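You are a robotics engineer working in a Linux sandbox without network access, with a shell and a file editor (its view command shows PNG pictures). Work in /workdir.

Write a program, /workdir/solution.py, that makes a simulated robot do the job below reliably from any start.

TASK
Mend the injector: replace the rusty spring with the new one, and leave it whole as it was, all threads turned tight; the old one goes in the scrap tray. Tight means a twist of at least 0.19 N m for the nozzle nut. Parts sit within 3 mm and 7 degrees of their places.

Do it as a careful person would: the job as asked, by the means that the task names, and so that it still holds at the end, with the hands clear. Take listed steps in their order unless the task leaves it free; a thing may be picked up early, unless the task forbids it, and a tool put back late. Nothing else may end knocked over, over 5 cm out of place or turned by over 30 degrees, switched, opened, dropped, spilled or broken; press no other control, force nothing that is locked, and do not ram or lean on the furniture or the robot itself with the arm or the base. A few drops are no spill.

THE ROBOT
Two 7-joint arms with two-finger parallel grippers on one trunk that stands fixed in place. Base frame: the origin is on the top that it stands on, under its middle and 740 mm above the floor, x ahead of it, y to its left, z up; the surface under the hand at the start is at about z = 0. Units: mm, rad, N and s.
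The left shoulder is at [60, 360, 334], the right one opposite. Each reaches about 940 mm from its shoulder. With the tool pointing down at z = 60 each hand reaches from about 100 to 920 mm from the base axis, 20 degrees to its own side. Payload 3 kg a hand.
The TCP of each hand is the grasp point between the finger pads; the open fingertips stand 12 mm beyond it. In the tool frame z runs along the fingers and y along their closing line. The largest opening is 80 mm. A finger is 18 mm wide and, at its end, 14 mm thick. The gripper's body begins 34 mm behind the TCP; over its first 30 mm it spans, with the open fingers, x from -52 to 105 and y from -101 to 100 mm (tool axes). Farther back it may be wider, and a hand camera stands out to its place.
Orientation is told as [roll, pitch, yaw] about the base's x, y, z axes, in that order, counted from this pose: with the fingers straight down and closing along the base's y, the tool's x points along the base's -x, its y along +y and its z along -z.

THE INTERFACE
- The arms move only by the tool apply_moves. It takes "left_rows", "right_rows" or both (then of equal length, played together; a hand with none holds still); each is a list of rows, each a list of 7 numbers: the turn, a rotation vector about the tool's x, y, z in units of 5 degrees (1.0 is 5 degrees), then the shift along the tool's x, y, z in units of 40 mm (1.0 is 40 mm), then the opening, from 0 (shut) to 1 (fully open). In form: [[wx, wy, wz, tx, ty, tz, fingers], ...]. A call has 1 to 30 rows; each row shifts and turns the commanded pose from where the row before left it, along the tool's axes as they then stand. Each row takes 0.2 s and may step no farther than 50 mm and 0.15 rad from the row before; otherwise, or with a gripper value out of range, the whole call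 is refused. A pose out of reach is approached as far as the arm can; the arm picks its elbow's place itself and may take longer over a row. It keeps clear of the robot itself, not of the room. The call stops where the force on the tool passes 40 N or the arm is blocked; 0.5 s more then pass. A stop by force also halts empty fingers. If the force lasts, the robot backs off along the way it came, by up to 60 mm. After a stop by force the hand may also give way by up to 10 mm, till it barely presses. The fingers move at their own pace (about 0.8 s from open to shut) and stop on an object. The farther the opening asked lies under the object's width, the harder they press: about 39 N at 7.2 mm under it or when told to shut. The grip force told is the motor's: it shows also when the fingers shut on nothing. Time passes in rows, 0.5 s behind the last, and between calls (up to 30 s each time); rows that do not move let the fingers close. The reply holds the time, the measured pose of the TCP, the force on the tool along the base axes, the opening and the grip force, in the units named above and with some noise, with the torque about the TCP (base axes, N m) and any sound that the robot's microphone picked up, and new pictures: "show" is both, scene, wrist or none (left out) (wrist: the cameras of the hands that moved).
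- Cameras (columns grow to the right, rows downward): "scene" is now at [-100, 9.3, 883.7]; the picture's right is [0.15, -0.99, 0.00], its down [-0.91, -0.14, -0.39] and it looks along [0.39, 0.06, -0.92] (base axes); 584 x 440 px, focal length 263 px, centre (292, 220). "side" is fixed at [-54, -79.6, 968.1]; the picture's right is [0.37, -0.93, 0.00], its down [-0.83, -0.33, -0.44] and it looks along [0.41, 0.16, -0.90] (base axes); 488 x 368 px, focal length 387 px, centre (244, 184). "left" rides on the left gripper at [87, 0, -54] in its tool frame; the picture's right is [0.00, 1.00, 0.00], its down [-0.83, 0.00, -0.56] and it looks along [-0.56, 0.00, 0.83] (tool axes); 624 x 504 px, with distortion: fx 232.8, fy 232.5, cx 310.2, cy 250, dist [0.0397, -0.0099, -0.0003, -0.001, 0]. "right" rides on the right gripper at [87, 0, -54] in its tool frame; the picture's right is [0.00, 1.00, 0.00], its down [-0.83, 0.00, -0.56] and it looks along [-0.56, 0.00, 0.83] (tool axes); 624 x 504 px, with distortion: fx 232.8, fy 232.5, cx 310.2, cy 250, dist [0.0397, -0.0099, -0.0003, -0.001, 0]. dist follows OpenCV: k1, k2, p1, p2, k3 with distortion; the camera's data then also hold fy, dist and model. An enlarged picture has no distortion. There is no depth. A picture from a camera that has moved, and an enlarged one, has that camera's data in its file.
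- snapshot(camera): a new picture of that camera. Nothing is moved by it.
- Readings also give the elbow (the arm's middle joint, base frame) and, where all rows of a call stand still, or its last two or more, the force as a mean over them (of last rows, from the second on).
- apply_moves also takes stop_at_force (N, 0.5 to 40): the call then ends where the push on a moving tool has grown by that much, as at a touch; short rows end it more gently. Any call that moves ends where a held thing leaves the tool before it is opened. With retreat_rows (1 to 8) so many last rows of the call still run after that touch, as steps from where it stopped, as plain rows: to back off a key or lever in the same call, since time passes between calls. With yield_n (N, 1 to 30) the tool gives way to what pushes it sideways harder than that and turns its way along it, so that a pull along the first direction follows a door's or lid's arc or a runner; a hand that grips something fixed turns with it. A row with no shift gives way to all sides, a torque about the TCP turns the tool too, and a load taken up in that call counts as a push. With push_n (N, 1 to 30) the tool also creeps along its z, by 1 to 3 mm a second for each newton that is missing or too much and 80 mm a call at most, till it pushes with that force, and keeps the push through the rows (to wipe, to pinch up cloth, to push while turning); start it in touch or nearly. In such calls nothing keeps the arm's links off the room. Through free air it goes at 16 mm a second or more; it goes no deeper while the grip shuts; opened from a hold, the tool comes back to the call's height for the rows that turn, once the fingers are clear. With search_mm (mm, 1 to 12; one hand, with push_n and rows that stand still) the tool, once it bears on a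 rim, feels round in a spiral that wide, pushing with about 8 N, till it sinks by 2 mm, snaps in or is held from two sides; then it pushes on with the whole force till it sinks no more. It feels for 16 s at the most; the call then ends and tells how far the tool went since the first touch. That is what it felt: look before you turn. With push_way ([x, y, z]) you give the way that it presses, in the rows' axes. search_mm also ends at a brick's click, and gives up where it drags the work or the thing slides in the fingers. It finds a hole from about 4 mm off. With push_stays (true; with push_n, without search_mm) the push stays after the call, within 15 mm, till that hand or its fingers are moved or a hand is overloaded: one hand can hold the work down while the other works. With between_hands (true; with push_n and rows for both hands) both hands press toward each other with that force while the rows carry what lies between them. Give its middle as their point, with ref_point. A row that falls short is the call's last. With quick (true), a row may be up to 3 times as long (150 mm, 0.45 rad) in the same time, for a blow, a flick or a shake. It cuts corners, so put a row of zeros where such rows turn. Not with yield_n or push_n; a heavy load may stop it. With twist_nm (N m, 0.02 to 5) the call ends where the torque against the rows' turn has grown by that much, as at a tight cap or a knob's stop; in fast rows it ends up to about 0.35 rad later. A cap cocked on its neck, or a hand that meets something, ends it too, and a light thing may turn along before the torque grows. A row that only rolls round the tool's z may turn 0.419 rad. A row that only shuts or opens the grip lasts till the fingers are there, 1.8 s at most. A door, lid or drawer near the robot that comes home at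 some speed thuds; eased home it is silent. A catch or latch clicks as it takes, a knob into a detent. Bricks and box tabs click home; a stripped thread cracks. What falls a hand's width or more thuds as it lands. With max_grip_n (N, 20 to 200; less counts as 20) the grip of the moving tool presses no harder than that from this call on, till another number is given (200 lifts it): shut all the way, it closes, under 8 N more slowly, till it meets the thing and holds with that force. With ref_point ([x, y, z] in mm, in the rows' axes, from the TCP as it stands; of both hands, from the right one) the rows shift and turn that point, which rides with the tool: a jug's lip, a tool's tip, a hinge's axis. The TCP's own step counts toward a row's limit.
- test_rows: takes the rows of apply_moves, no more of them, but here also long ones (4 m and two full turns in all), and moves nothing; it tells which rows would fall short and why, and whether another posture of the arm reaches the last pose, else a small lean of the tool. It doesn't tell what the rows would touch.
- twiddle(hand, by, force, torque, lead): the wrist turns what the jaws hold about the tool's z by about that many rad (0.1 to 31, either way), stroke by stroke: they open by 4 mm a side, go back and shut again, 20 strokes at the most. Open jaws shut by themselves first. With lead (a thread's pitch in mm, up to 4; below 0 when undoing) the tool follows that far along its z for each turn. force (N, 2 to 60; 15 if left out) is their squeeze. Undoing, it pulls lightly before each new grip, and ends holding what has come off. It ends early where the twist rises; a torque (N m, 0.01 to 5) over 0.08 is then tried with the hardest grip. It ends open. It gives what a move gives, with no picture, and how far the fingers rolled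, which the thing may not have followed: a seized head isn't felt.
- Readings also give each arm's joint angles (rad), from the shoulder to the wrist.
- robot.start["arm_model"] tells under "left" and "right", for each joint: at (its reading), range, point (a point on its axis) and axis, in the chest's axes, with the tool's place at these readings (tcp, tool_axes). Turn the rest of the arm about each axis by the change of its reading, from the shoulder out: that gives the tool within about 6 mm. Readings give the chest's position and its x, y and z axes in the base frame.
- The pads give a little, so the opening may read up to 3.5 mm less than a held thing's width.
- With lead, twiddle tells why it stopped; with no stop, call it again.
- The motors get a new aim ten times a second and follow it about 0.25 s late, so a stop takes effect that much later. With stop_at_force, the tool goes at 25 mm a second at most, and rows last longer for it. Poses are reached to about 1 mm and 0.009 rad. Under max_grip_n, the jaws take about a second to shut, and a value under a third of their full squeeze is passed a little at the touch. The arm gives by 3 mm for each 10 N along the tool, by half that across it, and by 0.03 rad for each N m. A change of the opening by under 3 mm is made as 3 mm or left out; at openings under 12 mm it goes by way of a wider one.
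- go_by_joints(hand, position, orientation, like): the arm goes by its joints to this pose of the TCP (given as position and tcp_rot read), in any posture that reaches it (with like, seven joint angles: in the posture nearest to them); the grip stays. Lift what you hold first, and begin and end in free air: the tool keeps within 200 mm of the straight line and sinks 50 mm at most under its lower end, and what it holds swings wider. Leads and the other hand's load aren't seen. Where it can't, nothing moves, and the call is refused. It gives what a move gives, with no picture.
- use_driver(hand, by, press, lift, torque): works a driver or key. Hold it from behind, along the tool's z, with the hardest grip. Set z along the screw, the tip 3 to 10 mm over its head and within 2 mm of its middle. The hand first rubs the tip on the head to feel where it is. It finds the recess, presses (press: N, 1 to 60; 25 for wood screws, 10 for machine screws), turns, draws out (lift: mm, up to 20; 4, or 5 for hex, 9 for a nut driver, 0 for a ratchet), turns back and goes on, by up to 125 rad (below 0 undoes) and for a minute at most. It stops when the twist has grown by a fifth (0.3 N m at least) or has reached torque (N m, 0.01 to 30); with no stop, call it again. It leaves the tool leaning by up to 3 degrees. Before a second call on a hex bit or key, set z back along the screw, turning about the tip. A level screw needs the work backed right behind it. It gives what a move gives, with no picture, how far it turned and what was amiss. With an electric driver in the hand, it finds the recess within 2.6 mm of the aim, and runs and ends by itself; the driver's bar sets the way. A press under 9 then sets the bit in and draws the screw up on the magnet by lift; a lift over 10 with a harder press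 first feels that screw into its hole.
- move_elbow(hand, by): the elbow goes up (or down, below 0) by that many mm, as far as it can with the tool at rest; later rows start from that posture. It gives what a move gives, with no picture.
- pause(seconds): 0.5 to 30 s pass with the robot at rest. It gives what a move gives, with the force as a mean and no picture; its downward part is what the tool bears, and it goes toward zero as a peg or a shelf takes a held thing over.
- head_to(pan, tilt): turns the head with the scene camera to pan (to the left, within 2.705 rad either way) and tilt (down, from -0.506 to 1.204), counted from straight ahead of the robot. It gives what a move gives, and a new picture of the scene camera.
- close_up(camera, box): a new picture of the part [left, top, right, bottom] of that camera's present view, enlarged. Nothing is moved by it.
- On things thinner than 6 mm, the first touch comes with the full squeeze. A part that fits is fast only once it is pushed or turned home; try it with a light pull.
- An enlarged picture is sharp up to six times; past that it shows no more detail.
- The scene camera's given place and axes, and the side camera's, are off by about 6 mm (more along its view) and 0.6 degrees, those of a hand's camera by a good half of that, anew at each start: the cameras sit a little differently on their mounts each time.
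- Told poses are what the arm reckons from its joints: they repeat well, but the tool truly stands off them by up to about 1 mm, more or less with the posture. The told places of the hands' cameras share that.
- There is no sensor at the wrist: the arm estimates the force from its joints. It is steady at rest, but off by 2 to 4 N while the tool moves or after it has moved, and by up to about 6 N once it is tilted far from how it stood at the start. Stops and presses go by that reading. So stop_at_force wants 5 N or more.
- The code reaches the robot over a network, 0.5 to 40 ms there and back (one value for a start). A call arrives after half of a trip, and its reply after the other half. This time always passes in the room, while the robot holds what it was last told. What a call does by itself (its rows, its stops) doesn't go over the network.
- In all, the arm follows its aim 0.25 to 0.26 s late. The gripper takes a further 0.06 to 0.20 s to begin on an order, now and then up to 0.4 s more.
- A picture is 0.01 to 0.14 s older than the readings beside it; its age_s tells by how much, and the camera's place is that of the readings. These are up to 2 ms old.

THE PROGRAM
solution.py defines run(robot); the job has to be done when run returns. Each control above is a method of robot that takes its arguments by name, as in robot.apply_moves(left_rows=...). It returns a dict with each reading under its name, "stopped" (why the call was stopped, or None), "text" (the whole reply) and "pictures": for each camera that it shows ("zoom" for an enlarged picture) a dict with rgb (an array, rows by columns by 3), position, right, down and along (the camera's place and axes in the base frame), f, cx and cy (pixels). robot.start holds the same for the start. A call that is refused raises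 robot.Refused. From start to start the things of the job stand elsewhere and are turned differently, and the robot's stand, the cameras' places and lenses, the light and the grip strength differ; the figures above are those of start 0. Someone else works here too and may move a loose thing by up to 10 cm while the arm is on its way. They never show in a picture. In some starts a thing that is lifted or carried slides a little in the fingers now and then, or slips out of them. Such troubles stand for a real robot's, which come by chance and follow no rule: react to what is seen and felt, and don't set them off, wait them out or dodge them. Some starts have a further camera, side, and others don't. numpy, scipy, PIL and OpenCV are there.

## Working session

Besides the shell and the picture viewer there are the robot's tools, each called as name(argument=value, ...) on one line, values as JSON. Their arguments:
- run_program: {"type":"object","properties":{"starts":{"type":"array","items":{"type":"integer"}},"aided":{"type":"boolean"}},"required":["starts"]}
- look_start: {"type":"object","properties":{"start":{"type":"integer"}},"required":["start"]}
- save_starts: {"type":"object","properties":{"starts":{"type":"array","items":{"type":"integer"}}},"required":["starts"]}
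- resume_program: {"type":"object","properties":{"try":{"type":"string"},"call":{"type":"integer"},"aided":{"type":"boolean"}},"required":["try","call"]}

Start 0 reads:
time: 0.0
left_position: [489.2, 301.5, 366.1]
left_tcp_rot: [0.0, 0.0, 0.0]
left_ft_force: [0.0, 0.0, 0.0]
left_moment: [0.01, 0.02, 0.0]
left_finger_gap: 80.0
left_grasp_force: 0.1
left_joint angles: [0.089, -0.374, 0.042, 2.374, 0.017, 1.141, 0.12]
left_elbow: [21.0, 360.2, 658.0]
right_position: [522.7, -92.7, 355.1]
right_tcp_rot: [0.0, 0.0, 0.0]
right_ft_force: [0.0, 0.0, -0.1]
right_moment: [0.0, 0.0, -0.03]
right_finger_gap: 80.0
right_grasp_force: 0.1
right_joint angles: [0.443, -0.056, 0.079, 2.075, 0.005, 1.122, 0.52]
right_elbow: [114.9, -327.0, 653.9]
chest position: [0.1, -0.0, 334.1]
chest axes: [[1.0, -0.0004, 0.0], [0.0004, 1.0, 0.0], [0.0, 0.0, 1.0]]
head pan, tilt: [0.154, 1.168]
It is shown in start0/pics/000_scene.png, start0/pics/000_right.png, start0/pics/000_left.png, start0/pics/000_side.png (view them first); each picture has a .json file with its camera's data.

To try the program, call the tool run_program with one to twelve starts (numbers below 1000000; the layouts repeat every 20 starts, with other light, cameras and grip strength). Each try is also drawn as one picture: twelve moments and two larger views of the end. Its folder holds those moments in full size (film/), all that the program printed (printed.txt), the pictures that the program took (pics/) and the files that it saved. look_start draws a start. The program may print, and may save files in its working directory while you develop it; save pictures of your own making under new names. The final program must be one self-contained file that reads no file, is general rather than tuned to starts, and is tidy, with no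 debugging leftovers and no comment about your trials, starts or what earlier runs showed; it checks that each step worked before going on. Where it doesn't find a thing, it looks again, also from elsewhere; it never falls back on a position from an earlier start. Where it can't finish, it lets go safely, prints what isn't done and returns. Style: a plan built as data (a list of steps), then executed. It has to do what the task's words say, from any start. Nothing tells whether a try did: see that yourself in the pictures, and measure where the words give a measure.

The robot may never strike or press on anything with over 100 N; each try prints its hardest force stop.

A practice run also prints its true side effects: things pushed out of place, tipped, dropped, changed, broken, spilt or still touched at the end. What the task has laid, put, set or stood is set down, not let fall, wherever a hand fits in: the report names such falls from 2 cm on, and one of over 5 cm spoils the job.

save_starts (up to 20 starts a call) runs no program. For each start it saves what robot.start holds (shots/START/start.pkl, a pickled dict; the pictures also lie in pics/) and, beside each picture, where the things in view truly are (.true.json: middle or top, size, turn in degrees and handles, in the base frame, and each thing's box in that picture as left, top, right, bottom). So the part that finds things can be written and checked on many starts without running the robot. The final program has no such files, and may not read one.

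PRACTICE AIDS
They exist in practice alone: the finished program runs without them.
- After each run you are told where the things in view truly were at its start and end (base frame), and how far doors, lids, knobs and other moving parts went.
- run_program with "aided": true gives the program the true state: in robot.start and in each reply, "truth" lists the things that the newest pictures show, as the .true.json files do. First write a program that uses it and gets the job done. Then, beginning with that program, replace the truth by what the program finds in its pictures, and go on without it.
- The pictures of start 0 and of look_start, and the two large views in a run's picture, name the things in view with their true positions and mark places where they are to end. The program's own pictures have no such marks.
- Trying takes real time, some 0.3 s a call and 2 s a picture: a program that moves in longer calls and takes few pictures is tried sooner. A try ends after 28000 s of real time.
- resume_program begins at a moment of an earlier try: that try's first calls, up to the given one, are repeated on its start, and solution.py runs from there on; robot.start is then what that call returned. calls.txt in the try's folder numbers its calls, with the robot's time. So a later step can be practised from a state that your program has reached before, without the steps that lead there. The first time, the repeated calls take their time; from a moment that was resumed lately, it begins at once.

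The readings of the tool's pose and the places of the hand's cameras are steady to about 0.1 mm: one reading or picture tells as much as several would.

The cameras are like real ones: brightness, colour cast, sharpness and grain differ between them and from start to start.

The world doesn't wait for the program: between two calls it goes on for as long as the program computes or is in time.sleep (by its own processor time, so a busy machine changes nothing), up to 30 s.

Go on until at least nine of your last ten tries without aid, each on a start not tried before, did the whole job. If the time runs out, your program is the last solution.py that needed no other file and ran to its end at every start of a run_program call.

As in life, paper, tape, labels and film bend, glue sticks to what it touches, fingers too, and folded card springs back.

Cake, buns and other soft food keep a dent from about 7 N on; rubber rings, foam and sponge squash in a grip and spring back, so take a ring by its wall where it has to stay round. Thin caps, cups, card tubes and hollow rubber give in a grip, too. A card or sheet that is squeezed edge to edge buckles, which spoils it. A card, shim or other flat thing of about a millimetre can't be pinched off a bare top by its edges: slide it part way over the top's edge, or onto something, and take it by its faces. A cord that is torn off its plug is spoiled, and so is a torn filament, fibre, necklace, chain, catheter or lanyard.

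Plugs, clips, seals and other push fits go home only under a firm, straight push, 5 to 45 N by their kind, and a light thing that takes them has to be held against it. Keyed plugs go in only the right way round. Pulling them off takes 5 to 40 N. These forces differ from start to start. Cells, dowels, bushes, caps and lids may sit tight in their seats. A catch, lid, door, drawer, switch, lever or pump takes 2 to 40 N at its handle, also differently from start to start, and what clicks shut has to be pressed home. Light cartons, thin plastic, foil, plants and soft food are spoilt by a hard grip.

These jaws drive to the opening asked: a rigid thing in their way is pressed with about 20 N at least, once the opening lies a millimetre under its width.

```bash
cd /workdir; ls -laR . | head -50; cat start0/pics/*.json; nproc; free -g; python3 -c "import cv2, scipy, numpy; print(cv2.__version__, scipy.__version__, numpy.__version__)"
```

```text
.:
total 16
drwxr-xr-x  4 agent agent 4096 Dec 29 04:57 .
drwxr-xr-x 22 root  root  4096 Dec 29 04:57 ..
drwxr-xr-x  2 agent agent 4096 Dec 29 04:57 pics
drwxr-xr-x  3 agent agent 4096 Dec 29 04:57 start0

./pics:
total 8
drwxr-xr-x 2 agent agent 4096 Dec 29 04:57 .
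drwxr-xr-x 4 agent agent 4096 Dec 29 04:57 ..

./start0:
total 12
drwxr-xr-x 3 agent agent 4096 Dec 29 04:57 .
drwxr-xr-x 4 agent agent 4096 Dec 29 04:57 ..
drwxr-xr-x 2 agent agent 4096 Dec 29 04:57 pics

./start0/pics:
total 1644
drwxr-xr-x 2 agent agent   4096 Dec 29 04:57 .
drwxr-xr-x 3 agent agent   4096 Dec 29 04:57 ..
-rw-r--r-- 1 agent agent    273 Jan  1  1970 000_left.json
-rw-r--r-- 1 agent agent 441270 Jan  1  1970 000_left.png
-rw-r--r-- 1 agent agent    273 Jan  1  1970 000_right.json
-rw-r--r-- 1 agent agent 394414 Jan  1  1970 000_right.png
-rw-r--r-- 1 agent agent    194 Jan  1  1970 000_scene.json
-rw-r--r-- 1 agent agent 455995 Jan  1  1970 000_scene.png
-rw-r--r-- 1 agent agent    195 Jan  1  1970 000_side.json
-rw-r--r-- 1 agent agent 359823 Jan  1  1970 000_side.png
{"position": [403.4, 302.2, 419.8], "right": [0.0017, 1.0, -0.0009], "down": [0.8268, -0.0009, 0.5626], "along": [0.5626, -0.0017, -0.8268], "f": 232.8, "cx": 310.2, "cy": 250.0, "fy": 232.5, "dist": [0.0397, -0.0099, -0.0003, -0.001, 0], "model": "radial", "age_s": 0.129}{"position": [436.1, -92.4, 409.0], "right": [0.0014, 1.0, -0.0005], "down": [0.8265, -0.0008, 0.5629], "along": [0.5629, -0.0013, -0.8265], "f": 232.8, "cx": 310.2, "cy": 250.0, "fy": 232.5, "dist": [0.0397, -0.0099, -0.0003, -0.001, 0], "model": "radial", "age_s": 0.122}{"position": [-100.0, 9.3, 883.7], "right": [0.1526, -0.9883, 0.0], "down": [-0.9089, -0.1403, -0.3928], "along": [0.3882, 0.0599, -0.9196], "f": 262.6, "cx": 292.0, "cy": 220.0, "age_s": 0.134}{"position": [-54.0, -79.6, 968.1], "right": [0.3707, -0.9288, 0.0], "down": [-0.8335, -0.3327, -0.4411], "along": [0.4097, 0.1635, -0.8975], "f": 387.4, "cx": 244.0, "cy": 184.0, "age_s": 0.119}2
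               total        used        free      shared  buff/cache   available
Mem:               3           0           3           0           0           3
Swap:              0           0           0
4.12.0 1.16.1 2.3.5
```

View /workdir/start0/pics/000_scene.png

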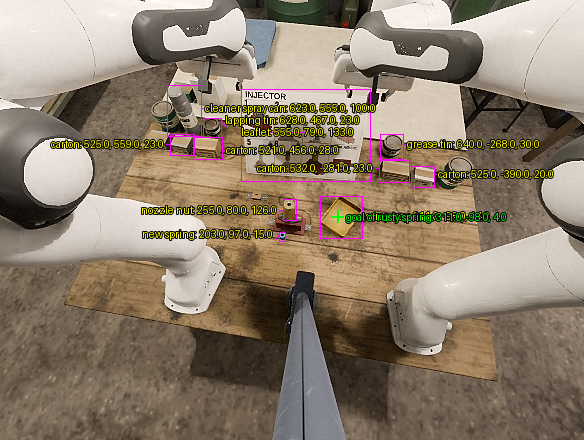

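View /workdir/start0/pics/000_right.png

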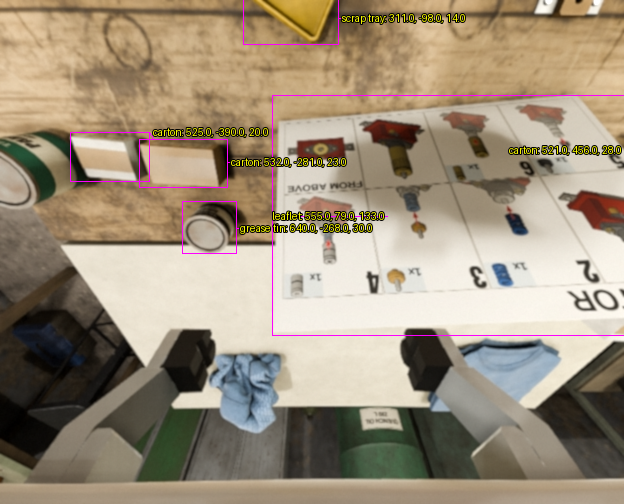

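View /workdir/start0/pics/000_left.png

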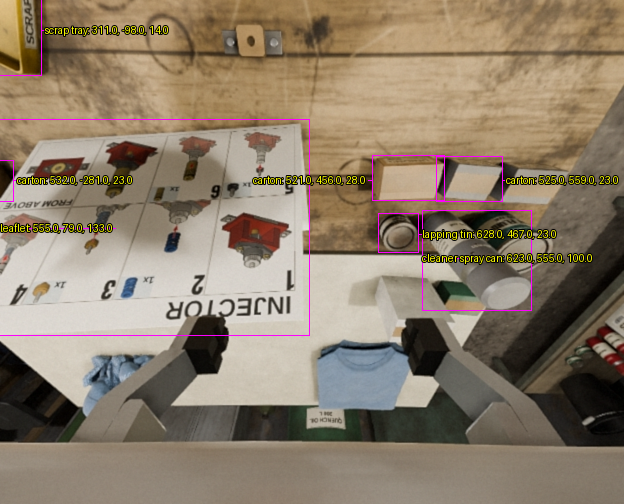

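View /workdir/start0/pics/000_side.png

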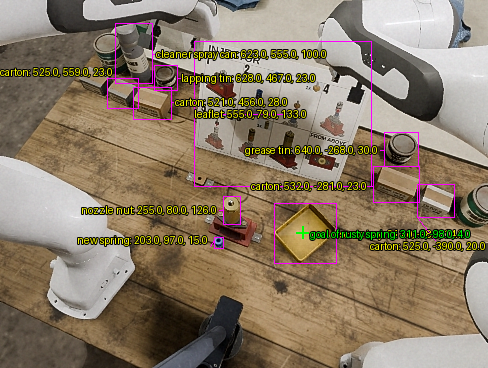

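save_starts(starts=[0,1,2,3,4,5,6,7,8,9,10,11,12,13,14,15,16,17,18,19])

```text
shots/0: start.pkl, pics/000_scene.true.json, pics/000_right.true.json, pics/000_left.true.json, pics/000_side.true.json
shots/1: start.pkl, pics/000_scene.true.json, pics/000_right.true.json, pics/000_left.true.json, pics/000_side.true.json
shots/2: start.pkl, pics/000_scene.true.json, pics/000_right.true.json, pics/000_left.true.json, pics/000_side.true.json
shots/3: start.pkl, pics/000_scene.true.json, pics/000_right.true.json, pics/000_left.true.json, pics/000_side.true.json
shots/4: start.pkl, pics/000_scene.true.json, pics/000_right.true.json, pics/000_left.true.json, pics/000_side.true.json
shots/5: start.pkl, pics/000_scene.true.json, pics/000_right.true.json, pics/000_left.true.json, pics/000_side.true.json
shots/6: start.pkl, pics/000_scene.true.json, pics/000_right.true.json, pics/000_left.true.json, pics/000_side.true.json
shots/7: start.pkl, pics/000_scene.true.json, pics/000_right.true.json, pics/000_left.true.json, pics/000_side.true.json
shots/8: start.pkl, pics/000_scene.true.json, pics/000_right.true.json, pics/000_left.true.json, pics/000_side.true.json
shots/9: start.pkl, pics/000_scene.true.json, pics/000_right.true.json, pics/000_left.true.json, pics/000_side.true.json
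shots/10: start.pkl, pics/000_scene.true.json, pics/000_right.true.json, pics/000_left.true.json, pics/000_side.true.json
shots/11: start.pkl, pics/000_scene.true.json, pics/000_right.true.json, pics/000_left.true.json, pics/000_side.true.json
shots/12: start.pkl, pics/000_scene.true.json, pics/000_right.true.json, pics/000_left.true.json, pics/000_side.true.json
shots/13: start.pkl, pics/000_scene.true.json, pics/000_right.true.json, pics/000_left.true.json, pics/000_side.true.json
shots/14: start.pkl, pics/000_scene.true.json, pics/000_right.true.json, pics/000_left.true.json, pics/000_side.true.json
shots/15: start.pkl, pics/000_scene.true.json, pics/000_right.true.json, pics/000_left.true.json, pics/000_side.true.json
shots/16: start.pkl, pics/000_scene.true.json, pics/000_right.true.json, pics/000_left.true.json, pics/000_side.true.json
shots/17: start.pkl, pics/000_scene.true.json, pics/000_right.true.json, pics/000_left.true.json, pics/000_side.true.json
shots/18: start.pkl, pics/000_scene.true.json, pics/000_right.true.json, pics/000_left.true.json, pics/000_side.true.json
shots/19: start.pkl, pics/000_scene.true.json, pics/000_right.true.json, pics/000_left.true.json, pics/000_side.true.json
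```

```bash
cd /workdir; ls shots/0 shots/0/pics; cat shots/0/pics/000_scene.true.json; echo; python3 -c "
import pickle
d=pickle.load(open('shots/0/start.pkl','rb'))
for k,v in d.items():
    if k=='pictures':
        for c,p in v.items(): print(c,{a:(b if a!='rgb' else b.shape) for a,b in p.items()})
    else: print(k,':',v)
"
```

```text
shots/0:
pics
start.pkl

shots/0/pics:
000_left.json
000_left.png
000_left.true.json
000_right.json
000_right.png
000_right.true.json
000_scene.json
000_scene.png
000_scene.true.json
000_side.json
000_side.png
000_side.true.json
{"time_s": 0.0, "things": [{"name": "new spring", "centre": [203.0, 97.0, 15.0], "size": [20.0, 19.0, 30.0], "yaw": -98.0, "tilt": 0, "foot_top_z": [0.0, 30.0], "box": [279, 232, 285, 241]}, {"name": "nozzle nut", "centre": [255.0, 80.0, 126.0], "size": [37.0, 37.0, 81.0], "yaw": -90.0, "tilt": 0, "foot_top_z": [85.0, 166.0], "box": [283, 199, 296, 220]}, {"name": "scrap tray", "top": [311.0, -98.0, 4.0], "size": [120.0, 90.0], "yaw": 152.0}, {"name": "leaflet", "centre": [555.0, 79.0, 133.0], "size": [420.0, 193.0, 265.0], "yaw": -86.0, "tilt": 0, "foot_top_z": [0.0, 265.0], "box": [241, 89, 370, 181]}, {"name": "carton", "centre": [521.0, 456.0, 28.0], "size": [90.0, 55.0, 55.0], "yaw": -88.0, "tilt": 0, "foot_top_z": [0.0, 55.0], "box": [193, 137, 222, 159]}, {"name": "carton", "centre": [532.0, -281.0, 23.0], "size": [100.0, 55.0, 45.0], "yaw": -93.0, "tilt": 0, "foot_top_z": [0.0, 45.0], "box": [379, 160, 409, 182]}, {"name": "grease tin", "centre": [640.0, -268.0, 30.0], "size": [74.0, 74.0, 60.0], "yaw": -89.0, "tilt": 0, "foot_top_z": [0.0, 60.0], "box": [380, 134, 403, 159]}, {"name": "cleaner spray can", "centre": [623.0, 555.0, 100.0], "size": [62.0, 62.0, 200.0], "yaw": -94.0, "tilt": 0, "foot_top_z":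 [0.0, 200.0], "box": [167, 85, 201, 136]}, {"name": "lapping tin", "centre": [628.0, 467.0, 23.0], "size": [62.0, 62.0, 45.0], "yaw": -91.0, "tilt": 0, "foot_top_z": [0.0, 45.0], "box": [203, 118, 221, 137]}, {"name": "scrap tray", "centre": [311.0, -98.0, 14.0], "size": [130.0, 100.0, 28.0], "yaw": 152.0, "tilt": 0, "foot_top_z": [0.0, 28.0], "box": [320, 196, 362, 238]}, {"name": "carton", "centre": [525.0, 559.0, 23.0], "size": [70.0, 55.0, 45.0], "yaw": -95.0, "tilt": 0, "foot_top_z": [0.0, 45.0], "box": [170, 134, 194, 155]}, {"name": "carton", "centre": [525.0, -390.0, 20.0], "size": [70.0, 55.0, 40.0], "yaw": -95.0, "tilt": 0, "foot_top_z": [0.0, 40.0], "box": [411, 166, 434, 187]}]}
stopped : None
text : time: 0.0
left_position: [489.2, 301.5, 366.1]
left_tcp_rot: [0.0, 0.0, 0.0]
left_ft_force: [0.0, 0.0, 0.0]
left_moment: [0.01, 0.02, 0.0]
left_finger_gap: 80.0
left_grasp_force: 0.1
left_joint angles: [0.089, -0.374, 0.042, 2.374, 0.017, 1.141, 0.12]
left_elbow: [21.0, 360.2, 658.0]
right_position: [522.7, -92.7, 355.1]
right_tcp_rot: [0.0, 0.0, 0.0]
right_ft_force: [0.0, 0.0, -0.1]
right_moment: [0.0, 0.0, -0.03]
right_finger_gap: 80.0
right_grasp_force: 0.1
right_joint angles: [0.443, -0.056, 0.079, 2.075, 0.005, 1.122, 0.52]
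right_elbow: [114.9, -327.0, 653.9]
chest position: [0.1, -0.0, 334.1]
chest axes: [[1.0, -0.0004, 0.0], [0.0004, 1.0, 0.0], [0.0, 0.0, 1.0]]
head pan, tilt: [0.154, 1.168]
time : 0.0
left_position : [489.2, 301.5, 366.1]
left_tcp_rot : [0.0, 0.0, 0.0]
left_ft_force : [0.0, 0.0, 0.0]
left_moment : [0.01, 0.02, 0.0]
left_finger_gap : 80.0
left_grasp_force : 0.1
left_joint angles : [0.089, -0.374, 0.042, 2.374, 0.017, 1.141, 0.12]
left_elbow : [21.0, 360.2, 658.0]
right_position : [522.7, -92.7, 355.1]
right_tcp_rot : [0.0, 0.0, 0.0]
right_ft_force : [0.0, 0.0, -0.1]
right_moment : [0.0, 0.0, -0.03]
right_finger_gap : 80.0
right_grasp_force : 0.1
right_joint angles : [0.443, -0.056, 0.079, 2.075, 0.005, 1.122, 0.52]
right_elbow : [114.9, -327.0, 653.9]
chest position : [0.1, -0.0, 334.1]
chest axes : [[1.0, -0.0004, 0.0], [0.0004, 1.0, 0.0], [0.0, 0.0, 1.0]]
head pan, tilt : [0.154, 1.168]
scene {'position': array([-100. ,    9.3,  883.7]), 'right': array([ 0.1526, -0.9883,  0.    ]), 'down': array([-0.9089, -0.1403, -0.3928]), 'along': array([ 0.3882,  0.0599, -0.9196]), 'f': 262.6, 'cx': 292.0, 'cy': 220.0, 'age_s': 0.134, 'rgb': (440, 584, 3)}
right {'position': array([436.1, -92.4, 409. ]), 'right': array([ 1.4e-03,  1.0e+00, -5.0e-04]), 'down': array([ 8.265e-01, -8.000e-04,  5.629e-01]), 'along': array([ 0.5629, -0.0013, -0.8265]), 'f': 232.8, 'cx': 310.2, 'cy': 250.0, 'fy': 232.5, 'dist': array([ 0.0397, -0.0099, -0.0003, -0.001 ,  0.    ]), 'model': 'radial', 'age_s': 0.122, 'rgb': (504, 624, 3)}
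left {'position': array([403.4, 302.2, 419.8]), 'right': array([ 1.7e-03,  1.0e+00, -9.0e-04]), 'down': array([ 0.8268, -0.0009,  0.5626]), 'along': array([ 0.5626, -0.0017, -0.8268]), 'f': 232.8, 'cx': 310.2, 'cy': 250.0, 'fy': 232.5, 'dist': array([ 0.0397, -0.0099, -0.0003, -0.001 ,  0.    ]), 'model': 'radial', 'age_s': 0.129, 'rgb': (504, 624, 3)}
side {'position': array([-54. , -79.6, 968.1]), 'right': array([ 0.3707, -0.9288,  0.    ]), 'down': array([-0.8335, -0.3327, -0.4411]), 'along': array([ 0.4097,  0.1635, -0.8975]), 'f': 387.4, 'cx': 244.0, 'cy': 184.0, 'age_s': 0.119, 'rgb': (368, 488, 3)}
arm_model : {'left': {'at': [0.08849, -0.37367, 0.04224, 2.37435, 0.01728, 1.14075, 0.12043], 'range': [[-2.86234, 2.86234], [-1.72788, 1.72788], [-2.86234, 2.86234], [0.10472, 3.03687], [-2.86234, 2.86234], [-0.57596, 3.12414], [-3.64774, 2.07694]], 'point': [[60.0, 360.0, 0.0], [60.0, 360.0, 0.0], [-54.9, 370.2, 294.2], [21.3, 359.9, 324.3], [401.7, 312.4, 239.1], [401.7, 312.4, 239.1], [489.0, 301.8, 132.1]], 'axis': [[0.0, 0.0, -1.0], [0.0883, 0.9961, 0.0], [0.3635, -0.0322, -0.931], [0.1275, 0.9917, 0.0154], [-0.9022, 0.1095, 0.4171], [0.1203, 0.9927, -0.0002], [0.0003, 0.0002, 1.0]], 'slides': [False, False, False, False, False, False, False], 'tcp': [489.0, 301.7, 32.1], 'tool_axes': [[-1.0, 0.0002, 0.0003], [0.0002, 1.0, -0.0002], [-0.0003, -0.0002, -1.0]]}, 'right': {'at': [0.44349, -0.0562, 0.07906, 2.07485, 0.00471, 1.12242, 0.52028], 'range': [[-2.86234, 2.86234], [-1.72788, 1.72788], [-2.86234, 2.86234], [0.10472, 3.03687], [-2.86234, 2.86234], [-0.57596, 3.12414], [-3.64774, 2.07694]], 'point': [[60.0, -360.0, 0.0], [60.0, -360.0, 0.0], [44.0, -367.6, 315.5], [115.4, -326.5, 320.2], [446.4, -136.3, 228.2], [446.4, -136.3, 228.2], [522.8, -92.5, 121.2]], 'axis':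 [[0.0, 0.0, 1.0], [-0.4292, 0.9032, 0.0], [-0.0507, -0.0241, 0.9984], [-0.4991, 0.8665, -0.0044], [0.782, 0.4482, -0.4332], [-0.4973, 0.8676, -0.0002], [0.0003, 0.0, -1.0]], 'slides': [False, False, False, False, False, False, False], 'tcp': [522.9, -92.5, 21.2], 'tool_axes': [[-1.0, -0.0003, -0.0003], [-0.0003, 1.0, 0.0], [0.0003, 0.0, -1.0]]}}
```

```bash
cd /workdir; python3 -c "
import json,pickle,glob
for s in range(20):
    seen={}
    for f in glob.glob(f'shots/{s}/pics/*.true.json'):
        for t in json.load(open(f))['things']:
            if 'centre' in t and t['name'] not in ('carton',): seen[t['name']]=t
    d=pickle.load(open(f'shots/{s}/start.pkl','rb'))
    print(s,list(d['pictures']),d['left_position'],d['right_position'],d['head pan, tilt'],d['chest position'])
    for k,t in seen.items():
        if k in ('grease tin','lapping tin','cleaner spray can'): continue
        print('    ',k,t['centre'],t['size'],t['yaw'],t['tilt'],t['foot_top_z'])
"
python3 -c "
from PIL import Image
ims=[Image.open(f'/workdir/shots/{s}/pics/000_scene.png').crop((170,60,420,300)).resize((375,360),Image.LANCZOS) for s in range(20)]
W=Image.new('RGB',(375*5,360*4))
for i,m in enumerate(ims): W.paste(m,((i%5)*375,(i//5)*360))
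W.save('/tmp/all.png')
"
```

```text
0 ['scene', 'right', 'left', 'side'] [489.2, 301.5, 366.1] [522.7, -92.7, 355.1] [0.154, 1.168] [0.1, -0.0, 334.1]
     new spring [203.0, 97.0, 15.0] [20.0, 19.0, 30.0] -98.0 0 [0.0, 30.0]
     nozzle nut [255.0, 80.0, 126.0] [37.0, 37.0, 81.0] -90.0 0 [85.0, 166.0]
     leaflet [555.0, 79.0, 133.0] [420.0, 193.0, 265.0] -86.0 0 [0.0, 265.0]
     scrap tray [311.0, -98.0, 14.0] [130.0, 100.0, 28.0] 152.0 0 [0.0, 28.0]
1 ['scene', 'right', 'left', 'side'] [553.7, 248.0, 347.0] [653.3, -200.6, 351.4] [-0.311, 1.197] [0.0, -0.0, 333.9]
     new spring [219.0, 96.0, 15.0] [20.0, 19.0, 30.0] -113.0 0 [0.0, 30.0]
     nozzle nut [305.0, 30.0, 126.0] [37.0, 37.0, 81.0] -90.0 0 [85.0, 166.0]
     leaflet [562.0, 99.0, 133.0] [420.0, 193.0, 265.0] -97.0 0 [0.0, 265.0]
2 ['scene', 'right', 'left', 'side'] [608.9, 117.6, 342.0] [603.8, -315.7, 370.8] [0.291, 0.988] [0.0, -0.1, 334.0]
     new spring [766.0, -77.0, 15.0] [20.0, 19.0, 30.0] 95.0 0 [0.0, 30.0]
     nozzle [595.0, -130.0, 164.0] [26.0, 26.0, 39.0] 90.0 0 [144.0, 183.0]
     nozzle nut [595.0, -130.0, 126.0] [37.0, 37.0, 81.0] 90.0 0 [85.0, 166.0]
     scrap tray [521.0, 12.0, 14.0] [130.0, 100.0, 28.0] 55.0 0 [0.0, 28.0]
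     leaflet [309.0, -225.0, 133.0] [420.0, 193.0, 265.0] 93.0 0 [0.0, 265.0]
3 ['scene', 'right', 'left', 'side'] [603.7, 118.0, 351.3] [548.6, -304.9, 379.1] [0.056, 0.913] [-0.0, 0.1, 334.0]
     new spring [551.0, -229.0, 15.0] [20.0, 19.0, 30.0] 8.0 0 [0.0, 30.0]
     nozzle [595.0, -130.0, 164.0] [26.0, 26.0, 39.0] 90.0 0 [144.0, 183.0]
     nozzle nut [595.0, -130.0, 126.0] [37.0, 37.0, 81.0] 90.0 0 [85.0, 166.0]
     scrap tray [661.0, 150.0, 14.0] [130.0, 100.0, 28.0] 121.0 0 [0.0, 28.0]
     leaflet [334.0, -104.0, 133.0] [420.0, 193.0, 265.0] 75.0 0 [0.0, 265.0]
4 ['scene', 'right', 'left', 'side'] [653.8, 184.8, 374.4] [472.2, -318.9, 427.5] [0.223, 0.791] [-0.1, -0.2, 334.0]
     new spring [644.0, -13.0, 15.0] [20.0, 19.0, 30.0] -103.0 0 [0.0, 30.0]
     nozzle [595.0, -130.0, 164.0] [26.0, 26.0, 39.0] 90.0 0 [144.0, 183.0]
     nozzle nut [595.0, -130.0, 126.0] [37.0, 37.0, 81.0] 90.0 0 [85.0, 166.0]
     leaflet [395.0, -164.0, 133.0] [420.0, 193.0, 265.0] 75.0 0 [0.0, 265.0]
     scrap tray [793.0, -12.0, 14.0] [130.0, 100.0, 28.0] -36.0 0 [0.0, 28.0]
5 ['scene', 'right', 'left', 'side'] [434.1, 390.3, 349.5] [516.6, -98.6, 390.9] [0.019, 1.124] [0.0, 0.0, 333.8]
     new spring [346.0, 55.0, 15.0] [20.0, 19.0, 30.0] -109.0 0 [0.0, 30.0]
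     nozzle [305.0, 130.0, 164.0] [26.0, 26.0, 39.0] -90.0 0 [144.0, 183.0]
     nozzle nut [305.0, 130.0, 126.0] [37.0, 37.0, 81.0] -90.0 0 [85.0, 166.0]
     leaflet [601.0, 149.0, 133.0] [420.0, 193.0, 265.0] -90.0 0 [0.0, 265.0]
     scrap tray [303.0, -90.0, 14.0] [130.0, 100.0, 28.0] 133.0 0 [0.0, 28.0]
6 ['scene', 'right', 'left', 'side'] [649.1, 225.6, 396.6] [582.1, -306.7, 393.5] [-0.3, 1.094] [0.1, -0.1, 333.9]
     new spring [336.0, -70.0, 15.0] [20.0, 19.0, 30.0] -74.0 0 [0.0, 30.0]
     nozzle [305.0, 30.0, 164.0] [26.0, 26.0, 39.0] -90.0 0 [144.0, 183.0]
     nozzle nut [305.0, 30.0, 126.0] [37.0, 37.0, 81.0] -90.0 0 [85.0, 166.0]
     paraffin tin [586.0, -542.0, 48.0] [86.0, 86.0, 95.0] -88.0 0 [0.0, 95.0]
     leaflet [519.0, -20.0, 133.0] [420.0, 193.0, 265.0] -97.0 0 [0.0, 265.0]
7 ['scene', 'right', 'left', 'side'] [588.3, 126.1, 372.8] [531.4, -317.1, 407.8] [-0.15, 0.876] [0.1, -0.0, 334.1]
     new spring [617.0, 44.0, 15.0] [20.0, 19.0, 30.0] -22.0 0 [0.0, 30.0]
     nozzle [595.0, -130.0, 164.0] [26.0, 26.0, 39.0] 90.0 0 [144.0, 183.0]
     nozzle nut [595.0, -130.0, 126.0] [37.0, 37.0, 81.0] 90.0 0 [85.0, 166.0]
     leaflet [336.0, -184.0, 133.0] [420.0, 193.0, 265.0] 83.0 0 [0.0, 265.0]
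8 ['scene', 'right', 'left', 'side'] [657.3, 142.2, 378.5] [457.6, -291.6, 346.2] [0.122, 0.932] [0.1, -0.1, 334.2]
     new spring [735.0, -49.0, 15.0] [20.0, 19.0, 30.0] -85.0 0 [0.0, 30.0]
     nozzle [595.0, -130.0, 164.0] [26.0, 26.0, 39.0] 90.0 0 [144.0, 183.0]
     nozzle nut [595.0, -130.0, 126.0] [37.0, 37.0, 81.0] 90.0 0 [85.0, 166.0]
     leaflet [307.0, -163.0, 133.0] [420.0, 193.0, 265.0] 83.0 0 [0.0, 265.0]
     scrap tray [521.0, 104.0, 14.0] [130.0, 100.0, 28.0] 127.0 0 [0.0, 28.0]
9 ['scene', 'right', 'left', 'side'] [482.6, 49.4, 431.5] [504.3, -382.3, 356.2] [-0.03, 0.836] [-0.1, 0.2, 333.9]
     new spring [651.0, -204.0, 15.0] [20.0, 19.0, 30.0] -119.0 0 [0.0, 30.0]
     nozzle [695.0, -230.0, 164.0] [26.0, 26.0, 39.0] 90.0 0 [144.0, 183.0]
     nozzle nut [695.0, -230.0, 126.0] [37.0, 37.0, 81.0] 90.0 0 [85.0, 166.0]
     leaflet [458.0, -315.0, 133.0] [420.0, 193.0, 265.0] 89.0 0 [0.0, 265.0]
10 ['scene', 'right', 'left', 'side'] [430.5, 357.7, 351.4] [483.7, -34.7, 438.2] [-0.072, 0.998] [-0.0, 0.0, 334.0]
     new spring [261.0, 40.0, 15.0] [20.0, 19.0, 30.0] 51.0 0 [0.0, 30.0]
     nozzle [305.0, 130.0, 164.0] [26.0, 26.0, 39.0] -90.0 0 [144.0, 183.0]
     nozzle nut [305.0, 130.0, 126.0] [37.0, 37.0, 81.0] -90.0 0 [85.0, 166.0]
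     leaflet [558.0, 157.0, 133.0] [420.0, 193.0, 265.0] -101.0 0 [0.0, 265.0]
11 ['scene', 'right', 'left', 'side'] [479.1, 73.4, 439.9] [483.7, -350.9, 375.6] [-0.316, 0.892] [0.1, -0.2, 334.1]
     new spring [719.0, -77.0, 15.0] [20.0, 19.0, 30.0] -63.0 0 [0.0, 30.0]
     nozzle [595.0, -130.0, 164.0] [26.0, 26.0, 39.0] 90.0 0 [144.0, 183.0]
     nozzle nut [595.0, -130.0, 126.0] [37.0, 37.0, 81.0] 90.0 0 [85.0, 166.0]
     leaflet [329.0, -98.0, 133.0] [420.0, 193.0, 265.0] 95.0 0 [0.0, 265.0]
12 ['scene', 'right', 'left', 'side'] [397.0, 542.2, 404.3] [527.1, 84.5, 349.5] [0.384, 1.196] [-0.0, -0.0, 334.0]
     new spring [157.0, 228.0, 15.0] [20.0, 19.0, 30.0] 114.0 0 [0.0, 30.0]
     nozzle nut [205.0, 230.0, 126.0] [37.0, 37.0, 81.0] -90.0 0 [85.0, 166.0]
     leaflet [493.0, 278.0, 133.0] [420.0, 193.0, 265.0] -95.0 0 [0.0, 265.0]
13 ['scene', 'right', 'left', 'side'] [642.6, 140.3, 413.6] [473.2, -318.3, 437.6] [-0.105, 0.892] [-0.0, 0.2, 334.1]
     new spring [517.0, -97.0, 15.0] [20.0, 19.0, 30.0] 137.0 0 [0.0, 30.0]
     nozzle [595.0, -130.0, 164.0] [26.0, 26.0, 39.0] 90.0 0 [144.0, 183.0]
     nozzle nut [595.0, -130.0, 126.0] [37.0, 37.0, 81.0] 90.0 0 [85.0, 166.0]
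     scrap tray [606.0, 63.0, 14.0] [130.0, 100.0, 28.0] 104.0 0 [0.0, 28.0]
     leaflet [346.0, -140.0, 133.0] [420.0, 193.0, 265.0] 84.0 0 [0.0, 265.0]
14 ['scene', 'right', 'left', 'side'] [671.6, 173.5, 361.8] [550.4, -278.9, 351.0] [0.033, 0.929] [-0.1, -0.1, 333.9]
     new spring [706.0, -159.0, 15.0] [20.0, 19.0, 30.0] -75.0 0 [0.0, 30.0]
     nozzle [595.0, -130.0, 164.0] [26.0, 26.0, 39.0] 90.0 0 [144.0, 183.0]
     nozzle nut [595.0, -130.0, 126.0] [37.0, 37.0, 81.0] 90.0 0 [85.0, 166.0]
     leaflet [347.0, -190.0, 133.0] [420.0, 193.0, 265.0] 88.0 0 [0.0, 265.0]
     scrap tray [492.0, 128.0, 14.0] [130.0, 100.0, 28.0] 53.0 0 [0.0, 28.0]
15 ['scene', 'right', 'left', 'side'] [507.0, 242.1, 342.2] [536.6, -155.9, 394.5] [-0.075, 1.176] [0.2, -0.2, 334.0]
     new spring [291.0, -100.0, 15.0] [20.0, 19.0, 30.0] -122.0 0 [0.0, 30.0]
     nozzle [305.0, 30.0, 164.0] [26.0, 26.0, 39.0] -90.0 0 [144.0, 183.0]
     nozzle nut [305.0, 30.0, 126.0] [37.0, 37.0, 81.0] -90.0 0 [85.0, 166.0]
     leaflet [567.0, -26.0, 133.0] [420.0, 193.0, 265.0] -95.0 0 [0.0, 265.0]
16 ['scene', 'right', 'left', 'side'] [586.3, 342.9, 372.6] [553.6, -242.2, 389.1] [0.347, 1.086] [-0.0, -0.0, 334.1]
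     new spring [380.0, -10.0, 15.0] [20.0, 19.0, 30.0] -70.0 0 [0.0, 30.0]
     nozzle [305.0, 30.0, 164.0] [26.0, 26.0, 39.0] -90.0 0 [144.0, 183.0]
     nozzle nut [305.0, 30.0, 126.0] [37.0, 37.0, 81.0] -90.0 0 [85.0, 166.0]
     leaflet [548.0, 110.0, 133.0] [420.0, 193.0, 265.0] -89.0 0 [0.0, 265.0]
     test fluid tin [681.0, 604.0, 48.0] [86.0, 86.0, 95.0] -86.0 0 [0.0, 95.0]
17 ['scene', 'right', 'left', 'side'] [551.5, 136.3, 434.6] [530.6, -382.2, 407.1] [-0.009, 0.871] [-0.0, 0.2, 334.1]
     new spring [550.0, -194.0, 15.0] [20.0, 19.0, 30.0] 9.0 0 [0.0, 30.0]
     nozzle [595.0, -130.0, 164.0] [26.0, 26.0, 39.0] 90.0 0 [144.0, 183.0]
     nozzle nut [595.0, -130.0, 126.0] [37.0, 37.0, 81.0] 90.0 0 [85.0, 166.0]
18 ['scene', 'right', 'left', 'side'] [611.7, 154.6, 364.1] [599.7, -356.4, 412.1] [0.037, 0.904] [-0.0, -0.0, 334.1]
     new spring [537.0, -152.0, 15.0] [20.0, 19.0, 30.0] -139.0 0 [0.0, 30.0]
     nozzle [595.0, -130.0, 164.0] [26.0, 26.0, 39.0] 90.0 0 [144.0, 183.0]
     nozzle nut [595.0, -130.0, 126.0] [37.0, 37.0, 81.0] 90.0 0 [85.0, 166.0]
     scrap tray [557.0, 132.0, 14.0] [130.0, 100.0, 28.0] 115.0 0 [0.0, 28.0]
19 ['scene', 'right', 'left', 'side'] [650.6, 153.5, 353.9] [528.8, -304.7, 410.3] [0.302, 0.909] [-0.1, 0.0, 334.0]
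     new spring [712.0, -77.0, 15.0] [20.0, 19.0, 30.0] -60.0 0 [0.0, 30.0]
     nozzle [595.0, -130.0, 164.0] [26.0, 26.0, 39.0] 90.0 0 [144.0, 183.0]
     nozzle nut [595.0, -130.0, 126.0] [37.0, 37.0, 81.0] 90.0 0 [85.0, 166.0]
     scrap tray [523.0, 56.0, 14.0] [130.0, 100.0, 28.0] 56.0 0 [0.0, 28.0]
     leaflet [316.0, -162.0, 133.0] [420.0, 193.0, 265.0] 94.0 0 [0.0, 265.0]
```

View /tmp/all.png

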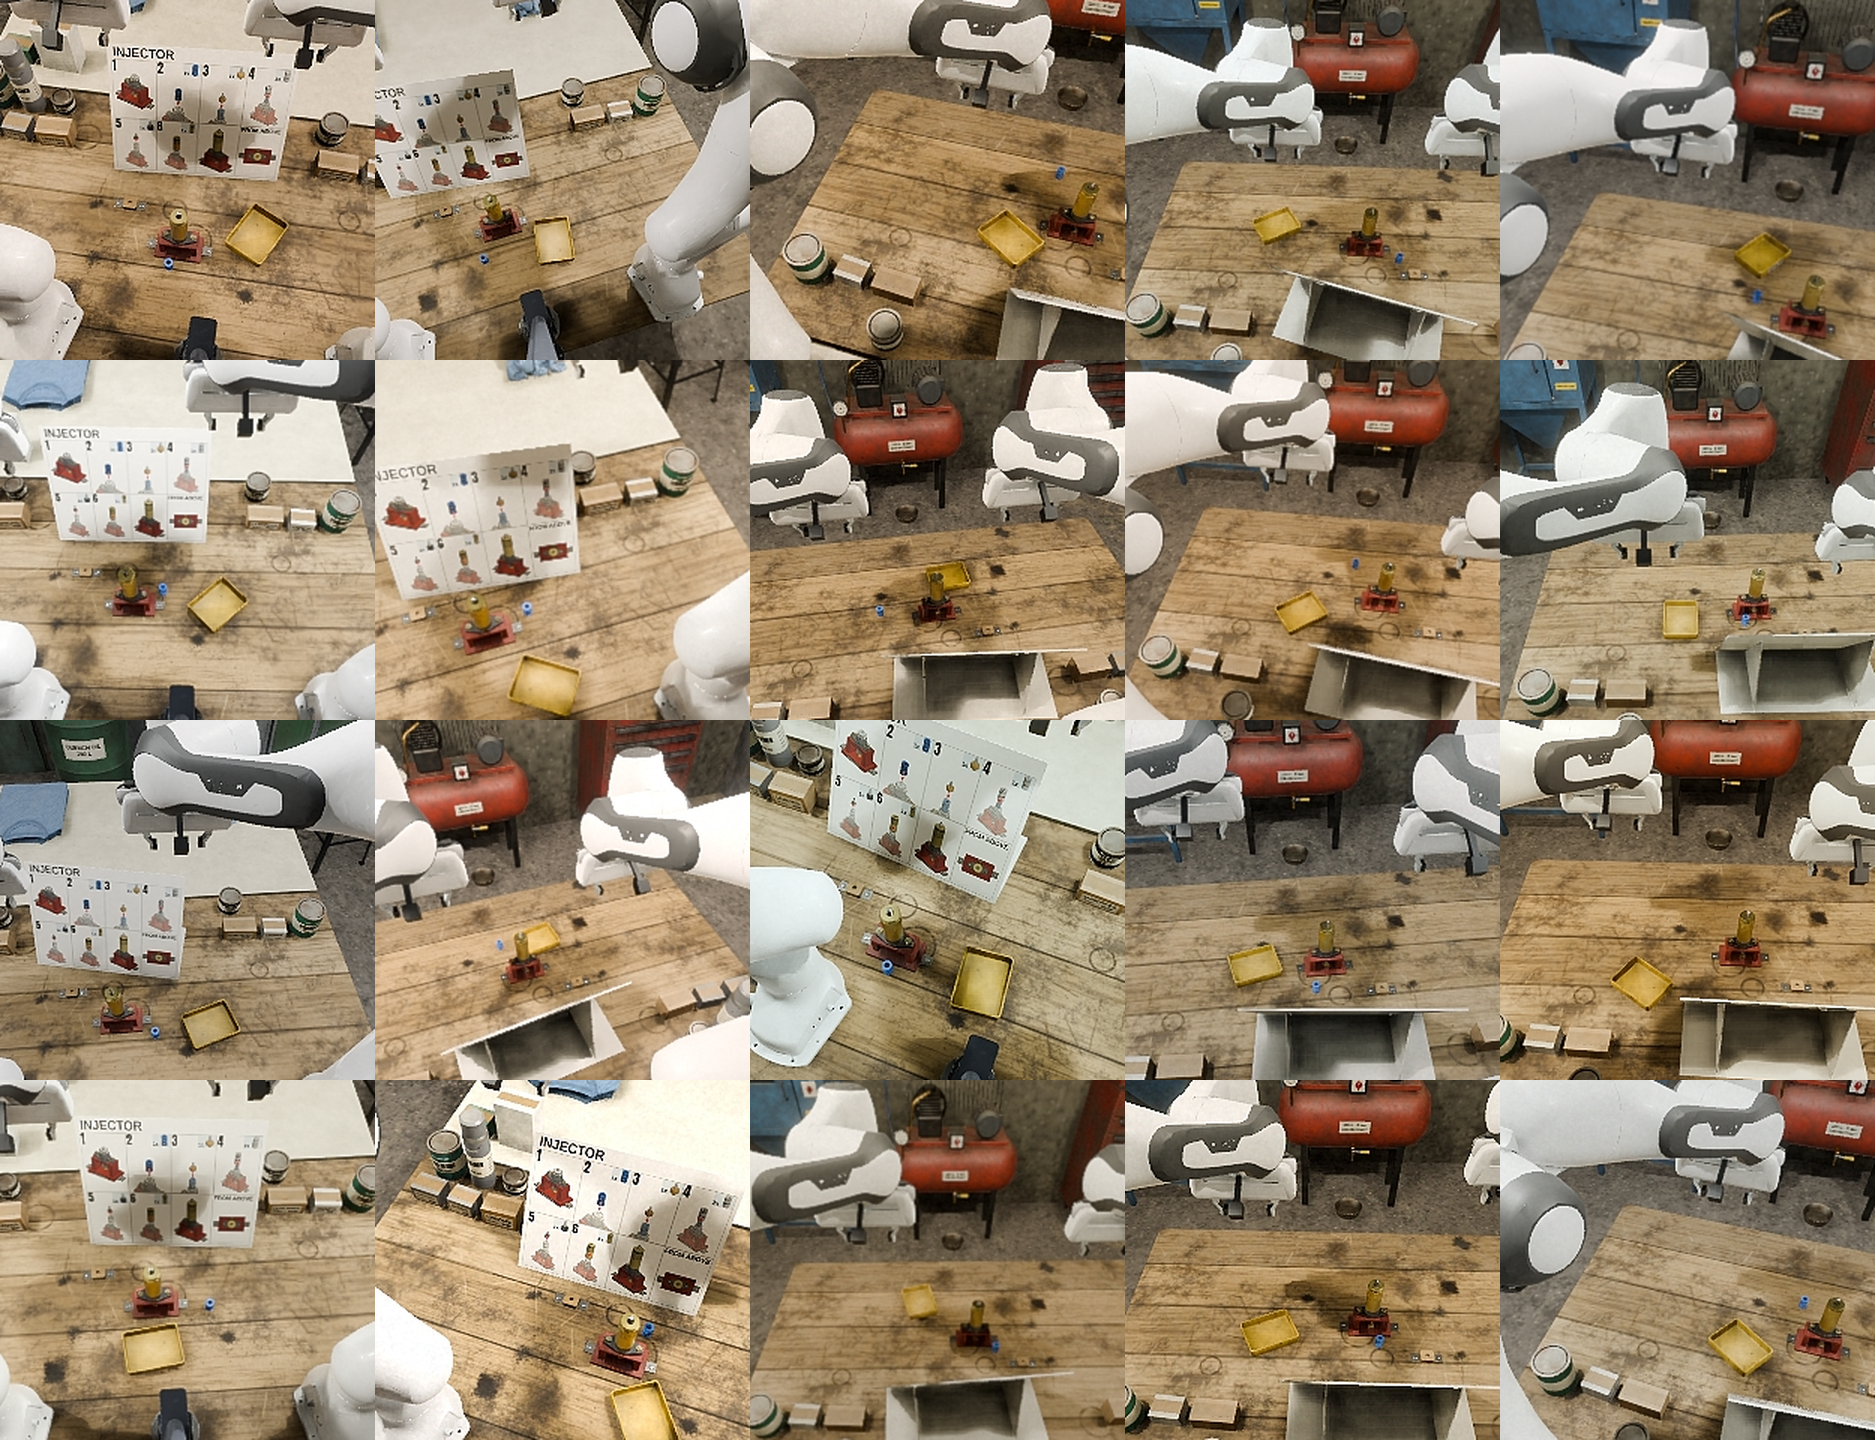

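```bash
mkdir -p /workdir/dev; cd /workdir; cat > dev/common.py <<'EOF'
import numpy as np, cv2, time
from scipy.spatial.transform import Rotation as Rot
R0=np.diag([-1.,1,-1])
def rot_of(rpy): return Rot.from_euler('xyz',rpy).as_matrix()@R0
def pose(r,h): return np.array(r[h+'_position'],float), rot_of(r[h+'_tcp_rot'])
def rows_to(p,R,p1,R1,g,step=45.,astep=0.14,nmin=1):
    rv=Rot.from_matrix(R.T@R1).as_rotvec()
    n=max(nmin,int(np.ceil(np.linalg.norm(p1-p)/step)),int(np.ceil(np.linalg.norm(rv)/astep)))
    rows=[];Rc=R.copy()
    for i in range(n):
        d=Rc.T@((p1-p)/n)
        rows.append([*(np.degrees(rv/n)/5),*(d/40),g])
        Rc=Rc@Rot.from_rotvec(rv/n).as_matrix()
    return [[float(x) for x in r] for r in rows]
class B:
    def __init__(s,robot): s.robot=robot; s.r=robot.start
    def go(s,h,p1,R1,g=1.,step=45.,**kw):
        p,R=pose(s.r,h)
        rows=rows_to(p,R,np.array(p1,float),R1,g,step)
        for i in range(0,len(rows),30):
            s.r=s.robot.apply_moves(**{h+'_rows':rows[i:i+30]},**kw)
            if s.r['stopped']: print('STOP',s.r['stopped']); break
        return s.r
EOF
cat dev/common.py > solution.py; cat >> solution.py <<'EOF'
def run(robot):
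    b=B(robot)
    print(robot.start.get('truth'))
    r=robot.close_up(camera='scene',box=[235,80,380,190]); print(r['text'], r.keys(), {k:v for k,v in r['pictures']['zoom'].items() if k!='rgb'})
    robot.close_up(camera='side',box=[195,55,290,130])
    robot.close_up(camera='side',box=[275,65,375,140])
    robot.close_up(camera='side',box=[195,110,290,180])
    robot.close_up(camera='side',box=[270,120,370,195])
    robot.close_up(camera='side',box=[180,170,280,260])
    r=b.go('left',[400,301,366],R0)
    r=b.go('left',[330,80,300],R0,show='wrist'); print(r['text'])
    r=robot.close_up(camera='left',box=[230,30,390,190])
EOF
```

```text
(no output)
```

run_program(starts=[0], aided=true)

```text
start 0: the program ran to its end; ended at 3 s after 9 calls; force stops 0; side effects: none; picture: runs/002_start0/film.png
truly, at the start (base frame, mm): new spring middle [203.0, 97.0, 15.0], turned -98.0 degrees; nozzle nut middle [255.0, 80.0, 126.0], turned -90.0 degrees; scrap tray top [311.0, -98.0, 4.0], turned 152.0 degrees; leaflet middle [555.0, 79.0, 133.0], turned -86.0 degrees; carton middle [521.0, 456.0, 28.0], turned -88.0 degrees; carton middle [532.0, -281.0, 23.0], turned -93.0 degrees; grease tin middle [640.0, -268.0, 30.0], turned -89.0 degrees; cleaner spray can middle [623.0, 555.0, 100.0], turned -94.0 degrees; lapping tin middle [628.0, 467.0, 23.0], turned -91.0 degrees; scrap tray middle [311.0, -98.0, 14.0], turned 152.0 degrees; carton middle [525.0, 559.0, 23.0], turned -95.0 degrees; carton middle [525.0, -390.0, 20.0], turned -95.0 degrees
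truly, at the end (base frame, mm): new spring middle [203.0, 97.0, 15.0], turned -98.0 degrees; nozzle middle [255.0, 80.0, 164.0], turned -90.0 degrees; nozzle nut middle [255.0, 80.0, 126.0], turned -90.0 degrees; scrap tray top [311.0, -98.0, 4.0], turned 152.0 degrees; leaflet middle [555.0, 79.0, 133.0], turned -86.0 degrees; scrap tray middle [311.0, -98.0, 14.0], turned 152.0 degrees; carton middle [532.0, -281.0, 23.0], turned -93.0 degrees; grease tin middle [640.0, -268.0, 30.0], turned -89.0 degrees; carton middle [525.0, -390.0, 20.0], turned -95.0 degrees
op_z': [85.0, 166.0]}, {'name': 'scrap tray', 'top': [311.0, -98.0, 4.0], 'size': [120.0, 90.0], 'yaw': 152.0}, {'name': 'leaflet', 'centre': [555.0, 79.0, 133.0], 'size': [420.0, 193.0, 265.0], 'yaw': -86.0, 'tilt': 0, 'foot_top_z': [0.0, 265.0]}, {'name': 'carton', 'centre': [521.0, 456.0, 28.0], 'size': [90.0, 55.0, 55.0], 'yaw': -88.0, 'tilt': 0, 'foot_top_z': [0.0, 55.0]}, {'name': 'carton', 'centre': [532.0, -281.0, 23.0], 'size': [100.0, 55.0, 45.0], 'yaw': -93.0, 'tilt': 0, 'foot_top_z': [0.0, 45.0]}, {'name': 'grease tin', 'centre': [640.0, -268.0, 30.0], 'size': [74.0, 74.0, 60.0], 'yaw': -89.0, 'tilt': 0, 'foot_top_z': [0.0, 60.0]}, {'name': 'cleaner spray can', 'centre': [623.0, 555.0, 100.0], 'size': [62.0, 62.0, 200.0], 'yaw': -94.0, 'tilt': 0, 'foot_top_z': [0.0, 200.0]}, {'name': 'lapping tin', 'centre': [628.0, 467.0, 23.0], 'size': [62.0, 62.0, 45.0], 'yaw': -91.0, 'tilt': 0, 'foot_top_z': [0.0, 45.0]}, {'name': 'scrap tray', 'centre': [311.0, -98.0, 14.0], 'size': [130.0, 100.0, 28.0], 'yaw': 152.0, 'tilt': 0, 'foot_top_z': [0.0, 28.0]}, {'name': 'carton', 'centre': [525.0, 559.0, 23.0], 'size': [70.0, 55.0, 45.0], 'yaw': -95.0, 'tilt': 0, 'foot_top_z': [0.0, 45.0]}, {'name': 'carton', 'centre':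 [525.0, -390.0, 20.0], 'size': [70.0, 55.0, 40.0], 'yaw': -95.0, 'tilt': 0, 'foot_top_z': [0.0, 40.0]}]
4.00 times; it has an f, cx and cy of its own dict_keys(['stopped', 'text', '4.00 times; it has an f, cx and cy of its own', 'truth', 'pictures']) {'position': array([-100. ,    9.3,  883.7]), 'right': array([ 0.1529, -0.9882,  0.    ]), 'down': array([-0.9088, -0.1406, -0.3928]), 'along': array([ 0.3882,  0.0601, -0.9196]), 'f': 1050.2, 'cx': 230.0, 'cy': 560.0, 'age_s': 0.127}
time: 2.9
left_position: [329.0, 79.6, 300.7]
left_tcp_rot: [0.002, 0.0, 0.0]
left_ft_force: [0.3, -0.7, 0.3]
left_moment: [0.09, 0.07, -0.07]
left_finger_gap: 80.0
left_grasp_force: 0.0
left_joint angles: [0.325, -0.503, 0.466, 2.609, 0.258, 1.005, 0.597]
left_elbow: [-35.2, 352.8, 645.9]
right_position: [522.7, -92.7, 355.1]
right_tcp_rot: [0.0, 0.0, 0.0]
right_ft_force: [0.3, -0.1, -0.1]
right_moment: [0.08, 0.17, -0.12]
right_finger_gap: 80.0
right_grasp_force: 0.1
right_joint angles: [0.443, -0.056, 0.079, 2.075, 0.005, 1.122, 0.52]
right_elbow: [115.0, -327.0, 653.8]
left joints allow a turn about the tool's z of: [5.236, -1.92]
chest position: [0.1, -0.0, 334.1]
chest axes: [[1.0, -0.0001, 0.0], [0.0001, 1.0, 0.0], [0.0, 0.0, 1.0]]
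head pan, tilt: [0.154, 1.168]
```

```bash
cd /workdir; ls -R runs/002_start0; cat runs/002_start0/calls.txt; python3 -c "
from PIL import Image
import glob
fs=sorted(glob.glob('runs/002_start0/pics/*.png'))
for f in fs: print(f,Image.open(f).size)
"
```

```text
runs/002_start0:
calls.txt
film
film.png
pics
printed.txt
solution.py

runs/002_start0/film:
00_0s.png
01_0s.png
02_0s.png
03_0s.png
04_0s.png
05_0s.png
06_3s.png
07_3s.png
08_3s.png
09_3s.png
10_3s.png
11_3s.png

runs/002_start0/pics:
000_left.json
000_left.png
000_right.json
000_right.png
000_scene.json
000_scene.png
000_side.json
000_side.png
001_zoom.json
001_zoom.png
002_zoom.json
002_zoom.png
003_zoom.json
003_zoom.png
004_zoom.json
004_zoom.png
005_zoom.json
005_zoom.png
006_zoom.json
006_zoom.png
008_left.json
008_left.png
009_zoom.json
009_zoom.png
1 0.1 s close_up
2 0.1 s close_up
3 0.1 s close_up
4 0.1 s close_up
5 0.1 s close_up
6 0.1 s close_up
7 1.0 s apply_moves
8 2.9 s apply_moves
9 2.9 s close_up
runs/002_start0/pics/000_left.png (624, 504)
runs/002_start0/pics/000_right.png (624, 504)
runs/002_start0/pics/000_scene.png (584, 440)
runs/002_start0/pics/000_side.png (488, 368)
runs/002_start0/pics/001_zoom.png (584, 440)
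runs/002_start0/pics/002_zoom.png (488, 368)
runs/002_start0/pics/003_zoom.png (488, 368)
runs/002_start0/pics/004_zoom.png (488, 368)
runs/002_start0/pics/005_zoom.png (488, 368)
runs/002_start0/pics/006_zoom.png (488, 368)
runs/002_start0/pics/008_left.png (624, 504)
runs/002_start0/pics/009_zoom.png (624, 503)
```

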